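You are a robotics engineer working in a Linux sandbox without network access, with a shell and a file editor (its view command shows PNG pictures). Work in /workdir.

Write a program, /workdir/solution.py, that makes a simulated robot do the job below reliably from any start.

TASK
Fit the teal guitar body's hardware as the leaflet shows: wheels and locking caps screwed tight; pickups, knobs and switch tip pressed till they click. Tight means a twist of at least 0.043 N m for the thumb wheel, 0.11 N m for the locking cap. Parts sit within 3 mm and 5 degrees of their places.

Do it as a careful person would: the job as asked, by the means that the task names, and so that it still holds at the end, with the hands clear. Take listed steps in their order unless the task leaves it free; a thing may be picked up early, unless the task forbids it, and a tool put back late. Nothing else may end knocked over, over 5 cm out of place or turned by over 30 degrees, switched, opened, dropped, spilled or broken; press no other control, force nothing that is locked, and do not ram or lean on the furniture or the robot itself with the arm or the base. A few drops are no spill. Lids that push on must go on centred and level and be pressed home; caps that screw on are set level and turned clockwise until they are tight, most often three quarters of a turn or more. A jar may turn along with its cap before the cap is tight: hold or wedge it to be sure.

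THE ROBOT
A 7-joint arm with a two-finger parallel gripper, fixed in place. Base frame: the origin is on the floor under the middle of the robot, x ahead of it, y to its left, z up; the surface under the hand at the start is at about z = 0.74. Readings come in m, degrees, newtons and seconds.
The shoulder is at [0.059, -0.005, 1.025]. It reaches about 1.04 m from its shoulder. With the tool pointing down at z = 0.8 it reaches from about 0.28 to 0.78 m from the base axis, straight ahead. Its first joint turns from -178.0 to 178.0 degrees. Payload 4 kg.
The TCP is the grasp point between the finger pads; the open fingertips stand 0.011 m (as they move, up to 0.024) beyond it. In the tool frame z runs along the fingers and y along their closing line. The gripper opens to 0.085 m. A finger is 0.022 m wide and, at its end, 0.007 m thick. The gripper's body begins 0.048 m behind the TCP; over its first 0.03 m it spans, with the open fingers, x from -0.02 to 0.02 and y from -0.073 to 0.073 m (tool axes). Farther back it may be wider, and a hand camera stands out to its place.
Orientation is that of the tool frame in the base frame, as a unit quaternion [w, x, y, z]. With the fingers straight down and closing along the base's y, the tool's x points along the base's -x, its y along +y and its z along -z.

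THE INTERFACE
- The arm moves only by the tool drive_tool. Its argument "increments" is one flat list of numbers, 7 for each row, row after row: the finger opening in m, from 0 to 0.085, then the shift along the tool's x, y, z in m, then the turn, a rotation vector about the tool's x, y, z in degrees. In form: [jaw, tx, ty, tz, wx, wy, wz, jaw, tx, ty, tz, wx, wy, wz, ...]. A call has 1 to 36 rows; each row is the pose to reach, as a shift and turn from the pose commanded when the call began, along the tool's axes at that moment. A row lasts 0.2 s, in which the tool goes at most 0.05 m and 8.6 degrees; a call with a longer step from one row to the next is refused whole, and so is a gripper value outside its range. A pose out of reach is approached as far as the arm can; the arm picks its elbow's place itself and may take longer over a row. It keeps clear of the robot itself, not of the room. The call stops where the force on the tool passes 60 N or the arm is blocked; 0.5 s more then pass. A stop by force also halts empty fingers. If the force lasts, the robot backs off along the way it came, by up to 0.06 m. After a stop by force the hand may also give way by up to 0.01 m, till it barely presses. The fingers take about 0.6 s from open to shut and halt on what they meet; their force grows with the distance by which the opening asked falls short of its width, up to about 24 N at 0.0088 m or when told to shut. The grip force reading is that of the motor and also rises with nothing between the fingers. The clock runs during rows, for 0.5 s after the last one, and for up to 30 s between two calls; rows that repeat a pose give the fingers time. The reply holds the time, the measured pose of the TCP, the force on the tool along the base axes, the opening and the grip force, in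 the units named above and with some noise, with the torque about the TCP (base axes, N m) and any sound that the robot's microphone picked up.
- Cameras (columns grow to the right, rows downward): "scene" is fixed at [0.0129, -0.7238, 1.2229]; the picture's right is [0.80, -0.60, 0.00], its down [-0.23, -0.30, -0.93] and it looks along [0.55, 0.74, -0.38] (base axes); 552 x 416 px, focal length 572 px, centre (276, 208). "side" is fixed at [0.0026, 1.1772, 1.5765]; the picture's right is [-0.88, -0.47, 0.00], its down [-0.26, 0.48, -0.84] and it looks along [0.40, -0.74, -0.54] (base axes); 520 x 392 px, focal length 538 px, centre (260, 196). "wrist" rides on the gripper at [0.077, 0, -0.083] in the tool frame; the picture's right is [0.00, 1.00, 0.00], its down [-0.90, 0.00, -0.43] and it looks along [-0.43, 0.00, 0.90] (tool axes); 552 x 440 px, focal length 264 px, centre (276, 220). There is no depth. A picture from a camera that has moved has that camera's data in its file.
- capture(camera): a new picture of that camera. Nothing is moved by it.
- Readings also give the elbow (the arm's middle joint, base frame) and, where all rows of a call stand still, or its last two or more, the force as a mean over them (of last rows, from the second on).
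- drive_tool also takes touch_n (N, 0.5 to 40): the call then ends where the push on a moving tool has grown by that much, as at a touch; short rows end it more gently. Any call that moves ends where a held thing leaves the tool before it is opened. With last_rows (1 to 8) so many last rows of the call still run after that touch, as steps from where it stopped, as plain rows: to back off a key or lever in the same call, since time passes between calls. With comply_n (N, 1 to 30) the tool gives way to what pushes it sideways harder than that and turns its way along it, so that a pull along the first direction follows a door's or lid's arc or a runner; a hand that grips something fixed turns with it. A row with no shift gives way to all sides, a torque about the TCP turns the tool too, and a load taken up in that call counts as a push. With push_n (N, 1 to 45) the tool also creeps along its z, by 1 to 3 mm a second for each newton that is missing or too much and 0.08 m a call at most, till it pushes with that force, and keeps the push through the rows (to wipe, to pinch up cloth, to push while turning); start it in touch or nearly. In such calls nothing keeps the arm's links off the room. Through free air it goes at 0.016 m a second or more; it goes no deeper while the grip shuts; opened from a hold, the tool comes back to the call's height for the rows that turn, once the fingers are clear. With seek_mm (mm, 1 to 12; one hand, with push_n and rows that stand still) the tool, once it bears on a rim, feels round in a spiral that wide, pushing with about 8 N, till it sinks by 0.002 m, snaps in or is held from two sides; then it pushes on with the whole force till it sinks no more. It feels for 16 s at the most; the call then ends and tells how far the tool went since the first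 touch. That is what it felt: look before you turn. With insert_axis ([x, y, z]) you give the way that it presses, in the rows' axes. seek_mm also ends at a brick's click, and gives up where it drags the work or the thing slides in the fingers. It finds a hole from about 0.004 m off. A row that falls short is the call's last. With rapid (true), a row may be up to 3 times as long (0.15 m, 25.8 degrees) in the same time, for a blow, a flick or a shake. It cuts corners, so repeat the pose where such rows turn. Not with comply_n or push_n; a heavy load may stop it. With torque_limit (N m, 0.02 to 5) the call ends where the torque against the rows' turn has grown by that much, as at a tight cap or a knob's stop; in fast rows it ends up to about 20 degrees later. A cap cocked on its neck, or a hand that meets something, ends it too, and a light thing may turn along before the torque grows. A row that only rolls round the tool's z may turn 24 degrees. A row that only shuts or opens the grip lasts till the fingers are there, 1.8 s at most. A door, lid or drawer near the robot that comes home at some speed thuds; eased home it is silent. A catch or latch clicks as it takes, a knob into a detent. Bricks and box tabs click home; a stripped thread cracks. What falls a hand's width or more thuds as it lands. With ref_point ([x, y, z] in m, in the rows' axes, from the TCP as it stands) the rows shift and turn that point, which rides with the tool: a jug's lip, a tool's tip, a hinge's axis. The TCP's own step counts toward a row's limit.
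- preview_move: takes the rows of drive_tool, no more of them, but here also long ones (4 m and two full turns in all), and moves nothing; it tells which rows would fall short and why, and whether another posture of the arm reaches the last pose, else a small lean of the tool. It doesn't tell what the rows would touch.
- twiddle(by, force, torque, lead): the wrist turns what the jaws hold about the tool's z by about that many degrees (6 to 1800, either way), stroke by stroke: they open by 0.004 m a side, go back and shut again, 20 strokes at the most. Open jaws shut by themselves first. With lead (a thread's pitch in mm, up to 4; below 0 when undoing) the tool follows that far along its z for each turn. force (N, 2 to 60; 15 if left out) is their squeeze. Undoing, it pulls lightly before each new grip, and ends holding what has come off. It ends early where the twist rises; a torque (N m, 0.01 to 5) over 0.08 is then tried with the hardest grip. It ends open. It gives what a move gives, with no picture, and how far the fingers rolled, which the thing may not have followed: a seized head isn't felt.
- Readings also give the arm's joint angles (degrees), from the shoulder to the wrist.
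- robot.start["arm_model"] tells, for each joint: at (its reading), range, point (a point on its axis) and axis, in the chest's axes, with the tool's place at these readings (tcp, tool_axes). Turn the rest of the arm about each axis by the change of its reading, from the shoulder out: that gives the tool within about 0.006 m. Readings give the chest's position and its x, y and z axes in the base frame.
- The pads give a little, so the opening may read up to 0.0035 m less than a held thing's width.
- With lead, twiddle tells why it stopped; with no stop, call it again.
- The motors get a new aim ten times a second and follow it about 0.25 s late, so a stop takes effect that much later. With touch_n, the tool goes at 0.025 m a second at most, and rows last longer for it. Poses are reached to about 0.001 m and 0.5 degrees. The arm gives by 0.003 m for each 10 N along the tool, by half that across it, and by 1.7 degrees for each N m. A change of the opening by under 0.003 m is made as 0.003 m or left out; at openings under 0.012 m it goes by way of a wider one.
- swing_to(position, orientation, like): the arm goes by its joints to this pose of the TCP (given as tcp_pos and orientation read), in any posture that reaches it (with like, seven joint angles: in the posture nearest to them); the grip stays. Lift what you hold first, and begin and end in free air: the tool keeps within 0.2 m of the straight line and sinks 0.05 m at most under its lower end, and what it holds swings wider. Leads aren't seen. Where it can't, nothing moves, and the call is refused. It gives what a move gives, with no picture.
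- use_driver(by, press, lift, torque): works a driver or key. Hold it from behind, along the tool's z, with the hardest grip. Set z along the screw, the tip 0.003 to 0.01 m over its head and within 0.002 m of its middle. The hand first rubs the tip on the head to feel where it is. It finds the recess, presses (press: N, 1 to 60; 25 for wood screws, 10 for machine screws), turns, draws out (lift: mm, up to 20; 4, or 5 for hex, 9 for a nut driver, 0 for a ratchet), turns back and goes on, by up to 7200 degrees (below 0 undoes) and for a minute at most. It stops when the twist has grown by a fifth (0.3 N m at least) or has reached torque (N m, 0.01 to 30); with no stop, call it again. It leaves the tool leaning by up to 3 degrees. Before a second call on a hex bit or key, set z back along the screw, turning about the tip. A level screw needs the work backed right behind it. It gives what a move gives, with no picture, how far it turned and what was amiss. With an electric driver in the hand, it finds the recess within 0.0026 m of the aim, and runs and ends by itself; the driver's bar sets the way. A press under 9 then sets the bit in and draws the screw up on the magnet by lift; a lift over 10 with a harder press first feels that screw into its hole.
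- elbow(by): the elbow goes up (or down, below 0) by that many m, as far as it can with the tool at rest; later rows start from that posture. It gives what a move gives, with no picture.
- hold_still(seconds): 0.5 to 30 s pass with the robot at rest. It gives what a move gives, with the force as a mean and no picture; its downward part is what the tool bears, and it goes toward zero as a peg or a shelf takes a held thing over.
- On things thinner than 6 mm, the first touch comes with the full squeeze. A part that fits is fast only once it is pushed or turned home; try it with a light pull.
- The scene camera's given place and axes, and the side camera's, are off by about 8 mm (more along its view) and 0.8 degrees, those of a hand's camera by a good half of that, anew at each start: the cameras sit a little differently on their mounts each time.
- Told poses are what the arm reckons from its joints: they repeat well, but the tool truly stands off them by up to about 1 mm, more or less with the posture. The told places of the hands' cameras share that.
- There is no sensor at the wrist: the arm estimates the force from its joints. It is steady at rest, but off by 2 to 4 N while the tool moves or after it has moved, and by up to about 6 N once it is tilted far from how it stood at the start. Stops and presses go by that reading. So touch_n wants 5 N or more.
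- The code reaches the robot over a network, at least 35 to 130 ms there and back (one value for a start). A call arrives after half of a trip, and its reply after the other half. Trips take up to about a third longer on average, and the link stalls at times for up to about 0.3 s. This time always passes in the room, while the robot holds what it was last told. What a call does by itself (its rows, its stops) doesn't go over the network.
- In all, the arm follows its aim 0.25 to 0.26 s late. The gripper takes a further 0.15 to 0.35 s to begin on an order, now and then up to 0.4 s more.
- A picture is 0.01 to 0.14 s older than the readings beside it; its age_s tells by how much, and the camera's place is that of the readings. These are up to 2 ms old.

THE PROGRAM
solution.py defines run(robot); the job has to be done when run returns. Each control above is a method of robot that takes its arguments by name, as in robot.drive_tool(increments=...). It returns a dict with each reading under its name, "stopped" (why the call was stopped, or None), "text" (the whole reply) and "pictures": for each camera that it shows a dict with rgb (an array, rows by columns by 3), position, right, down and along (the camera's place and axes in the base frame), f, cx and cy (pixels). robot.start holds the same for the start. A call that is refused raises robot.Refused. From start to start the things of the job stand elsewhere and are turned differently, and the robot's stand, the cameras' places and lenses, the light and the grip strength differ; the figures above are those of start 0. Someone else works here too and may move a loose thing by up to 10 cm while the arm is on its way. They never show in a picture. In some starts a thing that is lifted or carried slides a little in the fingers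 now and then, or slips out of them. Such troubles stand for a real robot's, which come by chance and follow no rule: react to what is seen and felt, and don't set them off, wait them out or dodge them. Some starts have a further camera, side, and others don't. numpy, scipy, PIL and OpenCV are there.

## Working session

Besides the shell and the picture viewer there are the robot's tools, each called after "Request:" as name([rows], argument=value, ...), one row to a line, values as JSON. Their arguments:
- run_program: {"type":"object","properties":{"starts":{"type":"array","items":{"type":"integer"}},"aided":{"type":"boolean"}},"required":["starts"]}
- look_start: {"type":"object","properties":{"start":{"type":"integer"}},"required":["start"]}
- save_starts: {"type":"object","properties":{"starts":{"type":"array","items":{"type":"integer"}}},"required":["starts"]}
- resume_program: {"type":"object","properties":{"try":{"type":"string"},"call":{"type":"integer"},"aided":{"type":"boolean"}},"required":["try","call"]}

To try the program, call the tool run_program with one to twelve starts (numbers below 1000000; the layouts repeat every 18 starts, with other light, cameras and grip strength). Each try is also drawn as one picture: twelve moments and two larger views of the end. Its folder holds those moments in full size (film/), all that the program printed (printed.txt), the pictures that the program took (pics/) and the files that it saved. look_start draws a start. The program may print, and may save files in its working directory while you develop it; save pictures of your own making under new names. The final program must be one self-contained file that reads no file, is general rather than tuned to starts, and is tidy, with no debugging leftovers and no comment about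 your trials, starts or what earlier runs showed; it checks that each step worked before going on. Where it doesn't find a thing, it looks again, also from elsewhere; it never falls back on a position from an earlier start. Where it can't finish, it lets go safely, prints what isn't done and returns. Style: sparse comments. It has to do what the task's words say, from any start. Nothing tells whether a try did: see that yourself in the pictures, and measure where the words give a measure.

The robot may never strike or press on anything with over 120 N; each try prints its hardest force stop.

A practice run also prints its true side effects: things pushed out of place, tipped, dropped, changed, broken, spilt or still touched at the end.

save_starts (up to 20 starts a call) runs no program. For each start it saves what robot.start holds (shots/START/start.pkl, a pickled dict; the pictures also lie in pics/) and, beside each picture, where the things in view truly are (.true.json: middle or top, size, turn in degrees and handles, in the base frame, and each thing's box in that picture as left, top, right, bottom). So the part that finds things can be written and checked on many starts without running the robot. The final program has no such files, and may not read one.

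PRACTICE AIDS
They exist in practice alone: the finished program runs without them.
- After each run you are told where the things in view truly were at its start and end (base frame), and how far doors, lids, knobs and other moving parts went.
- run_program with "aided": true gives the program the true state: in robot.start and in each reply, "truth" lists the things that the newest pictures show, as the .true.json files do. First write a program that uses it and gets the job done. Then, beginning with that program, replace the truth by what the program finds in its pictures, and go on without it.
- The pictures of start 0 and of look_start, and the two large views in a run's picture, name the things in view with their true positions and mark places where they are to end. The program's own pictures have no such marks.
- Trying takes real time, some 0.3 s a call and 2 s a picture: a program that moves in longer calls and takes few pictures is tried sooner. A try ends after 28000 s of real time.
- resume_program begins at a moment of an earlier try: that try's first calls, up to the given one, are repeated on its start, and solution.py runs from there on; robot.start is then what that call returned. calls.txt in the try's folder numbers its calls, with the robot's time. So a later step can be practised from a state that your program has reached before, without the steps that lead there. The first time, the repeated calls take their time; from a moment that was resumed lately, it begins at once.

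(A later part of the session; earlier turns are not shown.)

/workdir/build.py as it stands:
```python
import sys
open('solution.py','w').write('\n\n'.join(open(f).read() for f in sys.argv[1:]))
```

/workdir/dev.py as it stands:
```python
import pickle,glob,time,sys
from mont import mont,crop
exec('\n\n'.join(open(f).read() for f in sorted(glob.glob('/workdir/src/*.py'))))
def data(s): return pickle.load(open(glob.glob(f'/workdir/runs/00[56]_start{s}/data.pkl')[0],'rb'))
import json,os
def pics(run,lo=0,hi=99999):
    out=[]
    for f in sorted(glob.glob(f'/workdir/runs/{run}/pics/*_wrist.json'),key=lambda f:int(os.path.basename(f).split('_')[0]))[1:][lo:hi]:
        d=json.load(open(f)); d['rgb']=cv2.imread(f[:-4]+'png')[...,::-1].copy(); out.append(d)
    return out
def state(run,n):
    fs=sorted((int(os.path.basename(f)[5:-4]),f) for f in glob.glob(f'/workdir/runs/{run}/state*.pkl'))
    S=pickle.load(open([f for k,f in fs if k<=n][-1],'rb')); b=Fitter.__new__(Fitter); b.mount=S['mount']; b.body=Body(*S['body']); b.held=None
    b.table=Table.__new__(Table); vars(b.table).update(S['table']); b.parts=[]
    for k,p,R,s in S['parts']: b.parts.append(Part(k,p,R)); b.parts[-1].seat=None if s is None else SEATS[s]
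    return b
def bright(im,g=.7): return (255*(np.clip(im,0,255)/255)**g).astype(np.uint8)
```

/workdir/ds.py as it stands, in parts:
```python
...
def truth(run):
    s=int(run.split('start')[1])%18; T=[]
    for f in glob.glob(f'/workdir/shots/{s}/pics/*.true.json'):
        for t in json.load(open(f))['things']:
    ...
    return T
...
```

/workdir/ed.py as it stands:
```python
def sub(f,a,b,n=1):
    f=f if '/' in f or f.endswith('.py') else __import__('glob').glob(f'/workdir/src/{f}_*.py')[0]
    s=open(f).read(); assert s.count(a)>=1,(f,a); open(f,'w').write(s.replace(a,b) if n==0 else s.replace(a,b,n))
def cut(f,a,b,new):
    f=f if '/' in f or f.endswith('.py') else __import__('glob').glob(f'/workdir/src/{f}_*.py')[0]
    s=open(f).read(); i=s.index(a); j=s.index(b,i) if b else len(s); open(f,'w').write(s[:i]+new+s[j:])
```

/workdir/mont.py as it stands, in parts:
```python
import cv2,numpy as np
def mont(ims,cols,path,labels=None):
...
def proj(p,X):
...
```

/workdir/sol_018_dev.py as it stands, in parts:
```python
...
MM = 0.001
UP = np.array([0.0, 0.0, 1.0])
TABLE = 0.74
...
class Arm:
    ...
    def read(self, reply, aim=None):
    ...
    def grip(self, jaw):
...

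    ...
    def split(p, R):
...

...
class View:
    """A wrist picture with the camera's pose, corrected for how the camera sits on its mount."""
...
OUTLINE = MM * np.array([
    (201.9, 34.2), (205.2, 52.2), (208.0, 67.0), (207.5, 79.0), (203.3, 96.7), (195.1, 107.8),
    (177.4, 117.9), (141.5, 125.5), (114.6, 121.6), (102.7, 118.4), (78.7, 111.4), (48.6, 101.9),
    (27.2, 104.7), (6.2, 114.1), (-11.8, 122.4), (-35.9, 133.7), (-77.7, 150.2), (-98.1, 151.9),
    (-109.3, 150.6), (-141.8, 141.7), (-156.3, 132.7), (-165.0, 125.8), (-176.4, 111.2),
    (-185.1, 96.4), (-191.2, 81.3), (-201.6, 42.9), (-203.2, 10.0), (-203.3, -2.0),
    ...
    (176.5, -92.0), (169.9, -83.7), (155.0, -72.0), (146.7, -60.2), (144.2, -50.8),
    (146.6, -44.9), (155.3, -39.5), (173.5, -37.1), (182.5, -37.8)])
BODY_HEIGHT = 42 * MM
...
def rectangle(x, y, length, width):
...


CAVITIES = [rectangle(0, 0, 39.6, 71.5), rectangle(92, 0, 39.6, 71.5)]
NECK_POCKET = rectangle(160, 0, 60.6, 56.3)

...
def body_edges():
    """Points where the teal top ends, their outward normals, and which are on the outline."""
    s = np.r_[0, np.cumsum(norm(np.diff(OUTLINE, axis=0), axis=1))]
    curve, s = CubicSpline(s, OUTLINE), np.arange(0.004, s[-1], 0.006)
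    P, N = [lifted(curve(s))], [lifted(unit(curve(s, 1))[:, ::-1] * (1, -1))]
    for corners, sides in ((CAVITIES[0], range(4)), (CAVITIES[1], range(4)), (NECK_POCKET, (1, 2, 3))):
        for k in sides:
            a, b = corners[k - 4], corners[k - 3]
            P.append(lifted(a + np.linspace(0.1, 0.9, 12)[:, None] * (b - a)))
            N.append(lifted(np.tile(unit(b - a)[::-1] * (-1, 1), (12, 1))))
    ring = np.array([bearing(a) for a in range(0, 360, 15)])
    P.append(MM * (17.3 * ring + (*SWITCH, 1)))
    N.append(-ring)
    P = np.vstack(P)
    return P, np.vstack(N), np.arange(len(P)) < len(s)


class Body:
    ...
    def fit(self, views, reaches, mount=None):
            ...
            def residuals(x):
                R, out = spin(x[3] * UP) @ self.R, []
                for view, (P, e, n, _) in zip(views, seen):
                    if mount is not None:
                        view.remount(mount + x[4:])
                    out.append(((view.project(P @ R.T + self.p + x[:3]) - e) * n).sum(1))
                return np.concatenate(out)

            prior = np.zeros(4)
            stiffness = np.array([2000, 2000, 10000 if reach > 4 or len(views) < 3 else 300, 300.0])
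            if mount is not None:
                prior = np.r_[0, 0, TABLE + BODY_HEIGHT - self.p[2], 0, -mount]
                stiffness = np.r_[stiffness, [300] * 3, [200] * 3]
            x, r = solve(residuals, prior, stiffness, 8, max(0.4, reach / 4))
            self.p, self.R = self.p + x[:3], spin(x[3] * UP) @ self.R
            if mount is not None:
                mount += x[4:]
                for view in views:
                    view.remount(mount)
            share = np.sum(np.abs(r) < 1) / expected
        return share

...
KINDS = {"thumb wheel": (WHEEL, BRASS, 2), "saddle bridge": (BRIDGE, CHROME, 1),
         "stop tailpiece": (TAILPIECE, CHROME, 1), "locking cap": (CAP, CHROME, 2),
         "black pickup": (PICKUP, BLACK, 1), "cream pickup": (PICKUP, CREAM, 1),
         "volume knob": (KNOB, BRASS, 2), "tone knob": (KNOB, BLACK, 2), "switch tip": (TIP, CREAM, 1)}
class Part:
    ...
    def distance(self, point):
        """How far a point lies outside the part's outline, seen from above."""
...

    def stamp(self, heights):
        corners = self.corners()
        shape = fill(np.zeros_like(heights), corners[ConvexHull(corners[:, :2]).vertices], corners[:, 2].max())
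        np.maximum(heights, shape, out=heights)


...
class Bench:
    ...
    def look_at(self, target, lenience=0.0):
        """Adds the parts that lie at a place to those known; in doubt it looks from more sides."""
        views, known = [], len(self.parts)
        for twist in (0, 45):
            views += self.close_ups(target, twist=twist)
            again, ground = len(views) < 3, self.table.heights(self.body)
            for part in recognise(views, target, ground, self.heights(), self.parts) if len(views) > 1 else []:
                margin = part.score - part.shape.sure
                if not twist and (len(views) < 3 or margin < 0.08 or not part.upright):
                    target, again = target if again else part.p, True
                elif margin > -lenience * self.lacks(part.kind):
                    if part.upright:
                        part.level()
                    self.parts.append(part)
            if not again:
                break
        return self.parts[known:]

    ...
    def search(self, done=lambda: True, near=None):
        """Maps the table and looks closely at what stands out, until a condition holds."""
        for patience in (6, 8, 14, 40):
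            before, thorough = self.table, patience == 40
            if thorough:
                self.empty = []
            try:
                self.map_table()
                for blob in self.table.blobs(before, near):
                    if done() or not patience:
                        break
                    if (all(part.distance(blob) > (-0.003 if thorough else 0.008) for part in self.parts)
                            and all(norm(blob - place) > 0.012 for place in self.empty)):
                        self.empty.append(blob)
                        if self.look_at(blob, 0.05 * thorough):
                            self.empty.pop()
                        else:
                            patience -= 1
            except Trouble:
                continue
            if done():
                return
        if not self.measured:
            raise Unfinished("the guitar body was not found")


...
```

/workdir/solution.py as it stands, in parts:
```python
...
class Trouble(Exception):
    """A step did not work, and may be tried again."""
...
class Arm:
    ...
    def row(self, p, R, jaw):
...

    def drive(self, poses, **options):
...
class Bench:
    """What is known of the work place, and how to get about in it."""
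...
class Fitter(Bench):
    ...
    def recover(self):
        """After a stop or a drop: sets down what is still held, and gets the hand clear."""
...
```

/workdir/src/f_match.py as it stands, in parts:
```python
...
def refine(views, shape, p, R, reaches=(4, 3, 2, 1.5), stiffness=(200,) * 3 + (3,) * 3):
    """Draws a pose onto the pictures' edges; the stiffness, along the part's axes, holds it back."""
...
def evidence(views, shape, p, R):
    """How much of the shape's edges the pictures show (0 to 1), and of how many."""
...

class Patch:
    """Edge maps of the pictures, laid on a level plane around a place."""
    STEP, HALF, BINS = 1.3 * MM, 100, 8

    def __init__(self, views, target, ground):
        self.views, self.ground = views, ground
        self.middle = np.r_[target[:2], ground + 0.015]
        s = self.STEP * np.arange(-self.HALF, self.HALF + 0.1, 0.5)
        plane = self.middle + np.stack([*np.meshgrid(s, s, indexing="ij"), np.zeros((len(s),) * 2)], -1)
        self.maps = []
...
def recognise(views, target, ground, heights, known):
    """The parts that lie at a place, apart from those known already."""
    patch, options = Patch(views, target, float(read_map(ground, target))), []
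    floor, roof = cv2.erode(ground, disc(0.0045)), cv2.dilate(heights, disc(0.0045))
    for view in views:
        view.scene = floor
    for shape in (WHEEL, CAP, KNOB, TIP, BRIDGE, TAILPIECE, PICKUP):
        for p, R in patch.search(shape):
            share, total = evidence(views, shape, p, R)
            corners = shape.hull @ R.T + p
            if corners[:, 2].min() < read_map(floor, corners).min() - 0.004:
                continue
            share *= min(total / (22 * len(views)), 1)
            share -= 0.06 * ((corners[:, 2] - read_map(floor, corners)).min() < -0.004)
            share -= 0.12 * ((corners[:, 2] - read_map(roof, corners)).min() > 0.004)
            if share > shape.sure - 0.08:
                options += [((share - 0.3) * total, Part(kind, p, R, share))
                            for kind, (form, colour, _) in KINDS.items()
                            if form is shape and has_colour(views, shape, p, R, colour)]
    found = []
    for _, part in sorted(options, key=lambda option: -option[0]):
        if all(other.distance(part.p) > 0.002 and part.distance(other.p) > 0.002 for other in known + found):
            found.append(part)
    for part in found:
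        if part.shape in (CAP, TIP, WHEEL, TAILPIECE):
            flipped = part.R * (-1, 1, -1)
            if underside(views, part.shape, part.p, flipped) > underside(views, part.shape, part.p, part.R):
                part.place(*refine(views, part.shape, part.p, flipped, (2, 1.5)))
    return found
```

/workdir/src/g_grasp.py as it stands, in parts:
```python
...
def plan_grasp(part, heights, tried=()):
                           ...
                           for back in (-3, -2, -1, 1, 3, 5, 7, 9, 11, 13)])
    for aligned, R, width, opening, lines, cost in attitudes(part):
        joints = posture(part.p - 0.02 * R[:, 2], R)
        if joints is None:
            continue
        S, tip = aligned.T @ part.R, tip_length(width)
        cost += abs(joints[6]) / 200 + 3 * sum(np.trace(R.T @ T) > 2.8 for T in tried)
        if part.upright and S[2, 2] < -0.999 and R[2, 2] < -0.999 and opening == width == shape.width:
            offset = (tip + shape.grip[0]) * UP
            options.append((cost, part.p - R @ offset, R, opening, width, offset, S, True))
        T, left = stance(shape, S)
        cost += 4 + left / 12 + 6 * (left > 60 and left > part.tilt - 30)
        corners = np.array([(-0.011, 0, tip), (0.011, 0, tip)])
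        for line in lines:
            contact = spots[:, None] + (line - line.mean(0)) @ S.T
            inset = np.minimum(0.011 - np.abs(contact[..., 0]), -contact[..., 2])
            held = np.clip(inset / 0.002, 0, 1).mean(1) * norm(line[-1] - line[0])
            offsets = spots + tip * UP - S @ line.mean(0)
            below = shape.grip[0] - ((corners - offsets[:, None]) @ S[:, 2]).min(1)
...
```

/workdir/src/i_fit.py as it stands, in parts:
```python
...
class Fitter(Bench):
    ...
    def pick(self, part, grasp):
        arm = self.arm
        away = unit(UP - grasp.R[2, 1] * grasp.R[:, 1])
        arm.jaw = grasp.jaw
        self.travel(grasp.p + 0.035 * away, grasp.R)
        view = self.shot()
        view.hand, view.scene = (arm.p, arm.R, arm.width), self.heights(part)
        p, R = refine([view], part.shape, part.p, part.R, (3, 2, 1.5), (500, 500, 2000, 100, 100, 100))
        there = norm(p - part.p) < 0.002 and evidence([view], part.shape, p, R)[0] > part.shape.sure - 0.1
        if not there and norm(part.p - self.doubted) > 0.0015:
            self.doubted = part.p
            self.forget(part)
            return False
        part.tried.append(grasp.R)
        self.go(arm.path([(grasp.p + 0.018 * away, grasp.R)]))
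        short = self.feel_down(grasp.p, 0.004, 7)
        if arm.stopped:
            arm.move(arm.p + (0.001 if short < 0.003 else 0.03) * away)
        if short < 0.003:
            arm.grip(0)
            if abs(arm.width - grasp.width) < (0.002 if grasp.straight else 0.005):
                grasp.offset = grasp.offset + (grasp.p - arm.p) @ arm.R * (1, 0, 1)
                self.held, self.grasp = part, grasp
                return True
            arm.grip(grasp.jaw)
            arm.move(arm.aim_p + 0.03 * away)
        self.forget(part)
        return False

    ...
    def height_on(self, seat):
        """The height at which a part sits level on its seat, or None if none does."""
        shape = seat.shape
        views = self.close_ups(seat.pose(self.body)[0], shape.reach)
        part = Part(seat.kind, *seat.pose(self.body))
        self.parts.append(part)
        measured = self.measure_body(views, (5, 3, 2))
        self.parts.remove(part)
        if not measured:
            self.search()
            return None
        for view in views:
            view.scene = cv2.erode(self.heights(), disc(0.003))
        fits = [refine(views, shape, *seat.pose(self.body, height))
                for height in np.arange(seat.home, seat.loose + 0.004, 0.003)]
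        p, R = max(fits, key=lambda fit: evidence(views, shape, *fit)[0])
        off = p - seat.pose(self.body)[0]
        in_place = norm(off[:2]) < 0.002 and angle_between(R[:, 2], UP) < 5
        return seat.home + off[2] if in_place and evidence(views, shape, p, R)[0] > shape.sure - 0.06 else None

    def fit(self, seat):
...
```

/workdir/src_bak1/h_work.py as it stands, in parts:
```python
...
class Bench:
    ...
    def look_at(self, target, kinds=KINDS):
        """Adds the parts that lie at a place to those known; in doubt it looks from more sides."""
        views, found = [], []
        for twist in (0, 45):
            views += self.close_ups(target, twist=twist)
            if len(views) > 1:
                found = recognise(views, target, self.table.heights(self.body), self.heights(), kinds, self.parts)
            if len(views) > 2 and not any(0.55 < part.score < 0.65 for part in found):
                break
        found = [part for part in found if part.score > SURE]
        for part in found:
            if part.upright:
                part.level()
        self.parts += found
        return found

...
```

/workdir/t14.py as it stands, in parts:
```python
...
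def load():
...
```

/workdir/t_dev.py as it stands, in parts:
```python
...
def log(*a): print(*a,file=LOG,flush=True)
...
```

```bash
cd /workdir && python3 - <<'E'
from ed import sub,cut
sub('b','''(173.5, -37.1), (182.5, -37.8)])''','''(173.5, -37.1), (182.5, -37.8),
    (194.0, -37.5), (200.0, -30.0), (202.0, 0.0)])''')
sub('b','NECK_POCKET = rectangle(160, 0, 60.6, 56.3)','NECK_POCKET = rectangle(164.7, 0, 70, 56.3)')
sub('b','''    s = np.r_[0, np.cumsum(norm(np.diff(OUTLINE, axis=0), axis=1))]
    curve, s = CubicSpline(s, OUTLINE), np.arange(0.004, s[-1], 0.006)
''','''    rim = OUTLINE[:-3]  # The rest passes under the mouth of the neck pocket.
    s = np.r_[0, np.cumsum(norm(np.diff(rim, axis=0), axis=1))]
    curve, s = CubicSpline(s, rim), np.arange(0.004, s[-1], 0.006)
''')
sub('b','''            prior = np.zeros(4)
            stiffness = np.array([2000, 2000, 10000 if reach > 4 or len(views) < 3 else 300, 300.0])
            if mount is not None:
                prior = np.r_[0, 0, TABLE + BODY_HEIGHT - self.p[2], 0, -mount]
                stiffness = np.r_[stiffness, [300] * 3, [200] * 3]
''','''            if mount is None:
                prior = np.zeros(4)
                stiffness = np.array([2000, 2000, 10000 if reach > 4 or len(views) < 3 else 300, 300.0])
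            else:
                prior = np.r_[0, 0, TABLE + BODY_HEIGHT - self.p[2], 0, -mount]
                stiffness = np.r_[2000, 2000, 10000, 300.0, [300] * 3, [200] * 3]
''')
sub('e','''    def stamp(self, heights):
''','''    def overlaps(self, other):
        return min(self.distance(other.p), other.distance(self.p)) <= 0.002

    def stamp(self, heights):
''')
sub('f','''class Patch:
''','''def still_there(views, part):
    p, R = refine(views, part.shape, part.p, part.R, (3, 2, 1.5), (500, 500, 2000, 100, 100, 100))
    return norm(p - part.p) < 0.002 and evidence(views, part.shape, p, R)[0] > part.shape.sure - 0.1


class Patch:
''')
sub('f','''        if all(other.distance(part.p) > 0.002 and part.distance(other.p) > 0.002 for other in known + found):
''','''        rivals = [other for other in found + known if other.overlaps(part)]
        if not any(other in found or other.seat or still_there(views, other) for other in rivals):
''')
sub('f','"""The parts that lie at a place, apart from those known already."""','"""The parts that lie at a place, apart from those that are known and have not moved."""')
sub('h','''        views, known = [], len(self.parts)
''','''        views, found = [], []
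''')
sub('h','''                    self.parts.append(part)
            if not again:
                break
        return self.parts[known:]
''','''                    self.parts = [other for other in self.parts if not other.overlaps(part)] + [part]
                    found.append(part)
            if not again:
                break
        return found
''')
sub('h','''        for patience in (6, 8, 14, 40):
            before, thorough = self.table, patience == 40
''','''        for patience, thorough in ((6, False), (8, False), (14, False), (50, True)):
            before = self.table
''')
sub('h','''                    if (all(part.distance(blob) > (-0.003 if thorough else 0.008) for part in self.parts)
''','''                    if (all(part.distance(blob) > 0.008 for part in self.parts if part.seat or not thorough)
''')
sub('i','''        p, R = refine([view], part.shape, part.p, part.R, (3, 2, 1.5), (500, 500, 2000, 100, 100, 100))
        there = norm(p - part.p) < 0.002 and evidence([view], part.shape, p, R)[0] > part.shape.sure - 0.1
        if not there and norm(part.p - self.doubted) > 0.0015:
''','''        if not still_there([view], part) and norm(part.p - self.doubted) > 0.0015:
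''')
sub('g','''            offset = (tip + shape.grip[0]) * UP
            options.append((cost, part.p - R @ offset, R, opening, width, offset, S, True))
''','''            for higher in (0, 1, 2):
                offset = (tip + shape.grip[0] + higher * MM) * UP
                options.append((cost + 1.5 * higher, part.p - R @ offset, R, opening, width, offset, S, True))
''')
E
cat > t43.py <<'E'
from dev import *
import re
for run in ['019_start1814','019_start1803','019_start1804','018_start77','018_start83','017_start59']:
    F=state(run,110); P=pics(run,18,25); out=[]
    mount=np.zeros(6); vs=[View(q,mount) for q in P if q['position'][2]<1.1]
    B=Body(F.body.p+(.002,.001,0),F.body.R); sh=B.fit(vs,(12,8,5,3,2,2),mount)
    print(run,len(vs),round(sh,3),(B.p-F.body.p).round(4),B.p[2].round(4),(mount*1e3).round(1),(F.mount*1e3).round(1))
    L=open(f'runs/{run}/log.txt').read().split(' fit [')[0]; e=[]
    for lo,k,p in re.findall(r' p(\d+) look_at.*-> \(<([a-z ]+) (\[[^]]*\]) T0',L):
        if KINDS[k][0].round:
            v=[View(q,mount) for q in pics(run,int(lo),int(lo)+4)]; p=np.array(eval(p)); q,R=refine(v,KINDS[k][0],p,np.eye(3))
            d=q[2]-KINDS[k][0].height/2-.74; e.append((d if d<.0045 else d-.009,norm((q-p)[:2])))
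    print((np.array(e).T*1e3).round(1).tolist())
E
export OMP_NUM_THREADS=1 OPENBLAS_NUM_THREADS=1; python3 t43.py
```

```text
019_start1814 7 0.898 [0.0001 0.     0.0008] 0.7819 [-1.  -1.2  2.8 -6.4 -1.8 -1.9] [-1.  -1.4  3.6 -6.5 -1.7 -2.2]
[[-0.0, -0.8, -0.5, -0.5, -0.5, -0.4, -0.6], [0.1, 0.1, 0.1, 0.2, 0.1, 0.1, 0.1]]
019_start1803 7 0.931 [ 0.     -0.      0.0003] 0.7819 [ 1.1 -2.4 -1.   6.4 -2.8 -7.1] [ 1.  -2.5 -0.8  6.4 -2.8 -7.3]
[[-0.4, -0.2, -0.3, -0.1, -0.1, 0.1, -0.2, 0.1], [0.1, 0.1, 0.1, 0.1, 0.1, 0.1, 0.0, 0.1]]
019_start1804 7 0.922 [ 0.     -0.      0.0005] 0.7819 [ -0.1   0.7   7.7 -11.4  -2.6   5.2] [ -0.1   0.6   8.2 -11.5  -2.5   5. ]
[[0.1, 0.2, 0.2, 0.3, 0.2, 0.1, 0.3, 0.1, 0.5], [0.0, 0.1, 0.1, 0.1, 0.1, 0.0, 0.1, 0.0, 0.0]]
018_start77 7 0.948 [ 0.     -0.      0.0003] 0.7819 [-1.1 -1.4 -8.5 -7.2 -1.8 -3.8] [-1.  -1.5 -8.2 -7.1 -1.9 -4. ]
[[0.4, 0.1, 0.5, 0.0, 0.1, 0.2, 0.2], [0.1, 0.1, 0.1, 0.1, 0.1, 0.1, 0.0]]
018_start83 7 0.881 [0.     0.     0.0006] 0.7819 [-3.4 -1.2  7.7 -3.4 -2.9  9.3] [-3.3 -1.5  8.4 -3.4 -3.2  9.5]
[[-0.5, -0.2, -0.4, -0.6, -0.1, -0.4, -0.3, -0.1], [0.1, 0.0, 0.0, 0.0, 0.1, 0.0, 0.1, 0.0]]
017_start59 7 0.922 [ 0.     -0.      0.0012] 0.7818 [ 4.  -6.4 14.2  2.1 -4.1  4.5] [ 4.  -6.9 15.4  1.9 -4.2  4.1]
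[[0.0, 0.3, 0.2, -0.2, 0.4, 0.1, 0.2], [0.1, 0.1, 0.2, 0.1, 0.1, 0.1, 0.2]]
```

```bash
cd /workdir && cat > t_drop.py <<'E'
# ---- practice harness: lets carried parts fall on purpose
RNG=[None]; DROPS={}; KNOWN=[]; LOW=[False]
_go=Bench.go; _travel=Bench.travel
def travel(s,p,R):
    LOW[0]=True
    try: _travel(s,p,R)
    finally: LOW[0]=False
def go(s,poses):
    arm=s.arm
    if RNG[0] is None: RNG[0]=np.random.default_rng(int(abs(s.mount[0])*1e9))
    if s.held and LOW[0] and len(poses)>4 and RNG[0].random()<(0.75,0.15,0)[min(DROPS.get('n',0),2)]:
        DROPS['n']=DROPS.get('n',0)+1
        k=int(RNG[0].integers(1,len(poses)-1))
        if k>3: arm.drive(poses[:k-3])
        a=max(k-3,0); rows=[v for i,(p,R) in enumerate(poses[a:k+2]) for v in arm.row(p,R,arm.jaw if a+i<k-1 else min(arm.width+.006,.085))]
        arm.jaw=min(arm.width+.006,.085); arm.read(s.robot.drive_tool(increments=rows))
        arm.stopped='the held thing left the tool'; log('      DROP',s.held.kind,arm.p.round(3),k,len(poses))
        raise Trouble(arm.stopped)
    _go(s,poses)
Bench.go=go; Bench.travel=travel
_shot=Bench.shot
def shot(s):
    v=_shot(s)
    for t in s.robot.truth if isinstance(s.robot.truth,list) else s.robot.truth.get('things',[]):
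        c=np.array(t['centre'])
        if not s.held and all(n!=t['name'] or norm(c-q)>.002 for n,q in KNOWN):
            KNOWN.append((t['name'],c))
            if DROPS: log('      TRUTH',t['name'],c.round(3).tolist(),'yaw',t.get('yaw'),'tilt',t.get('tilt'),'body',((c-s.body.p)@s.body.R*1e3).round().tolist())
    return v
Bench.shot=shot
_fit3=Fitter.fit
def fit3(s,seat):
    DROPS['n']=0
    try: _fit3(s,seat)
    except Unfinished as e:
        print('FAILED',e); log('FAILED',e); s.recover(); s.last=None
        if seat.kind in('thumb wheel','stop tailpiece'): SKIP.add({'thumb wheel':'saddle bridge','stop tailpiece':'locking cap'}[seat.kind])
SKIP=set()
Fitter.fit=lambda s,seat:None if seat.kind in SKIP else fit3(s,seat)
E
python3 -c "
import json,glob
print(json.load(open(glob.glob('shots/3/pics/*wrist.true.json')[0]))['things'][:2])"; grep -n "truth" t_exp.py | head -5; python3 build.py src/*.py t_dev.py t_drop.py && python3 -c "import solution"; cp solution.py /tmp/sol_drop.py
```

```text
[{'name': 'guitar body', 'centre': [0.512, 0.083, 0.773], 'size': [0.412, 0.308, 0.066], 'yaw': -93.0, 'tilt': 0, 'foot_top_z': [0.74, 0.806], 'box': [258, 54, 552, 263]}, {'name': 'saddle bridge', 'centre': [0.438, 0.364, 0.755], 'size': [0.014, 0.088, 0.013], 'yaw': -89.0, 'tilt': 0, 'foot_top_z': [0.749, 0.762]}]
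8:        robot.capture(camera='wrist'); t=[t for t in robot.truth if t['name']==kind]
```

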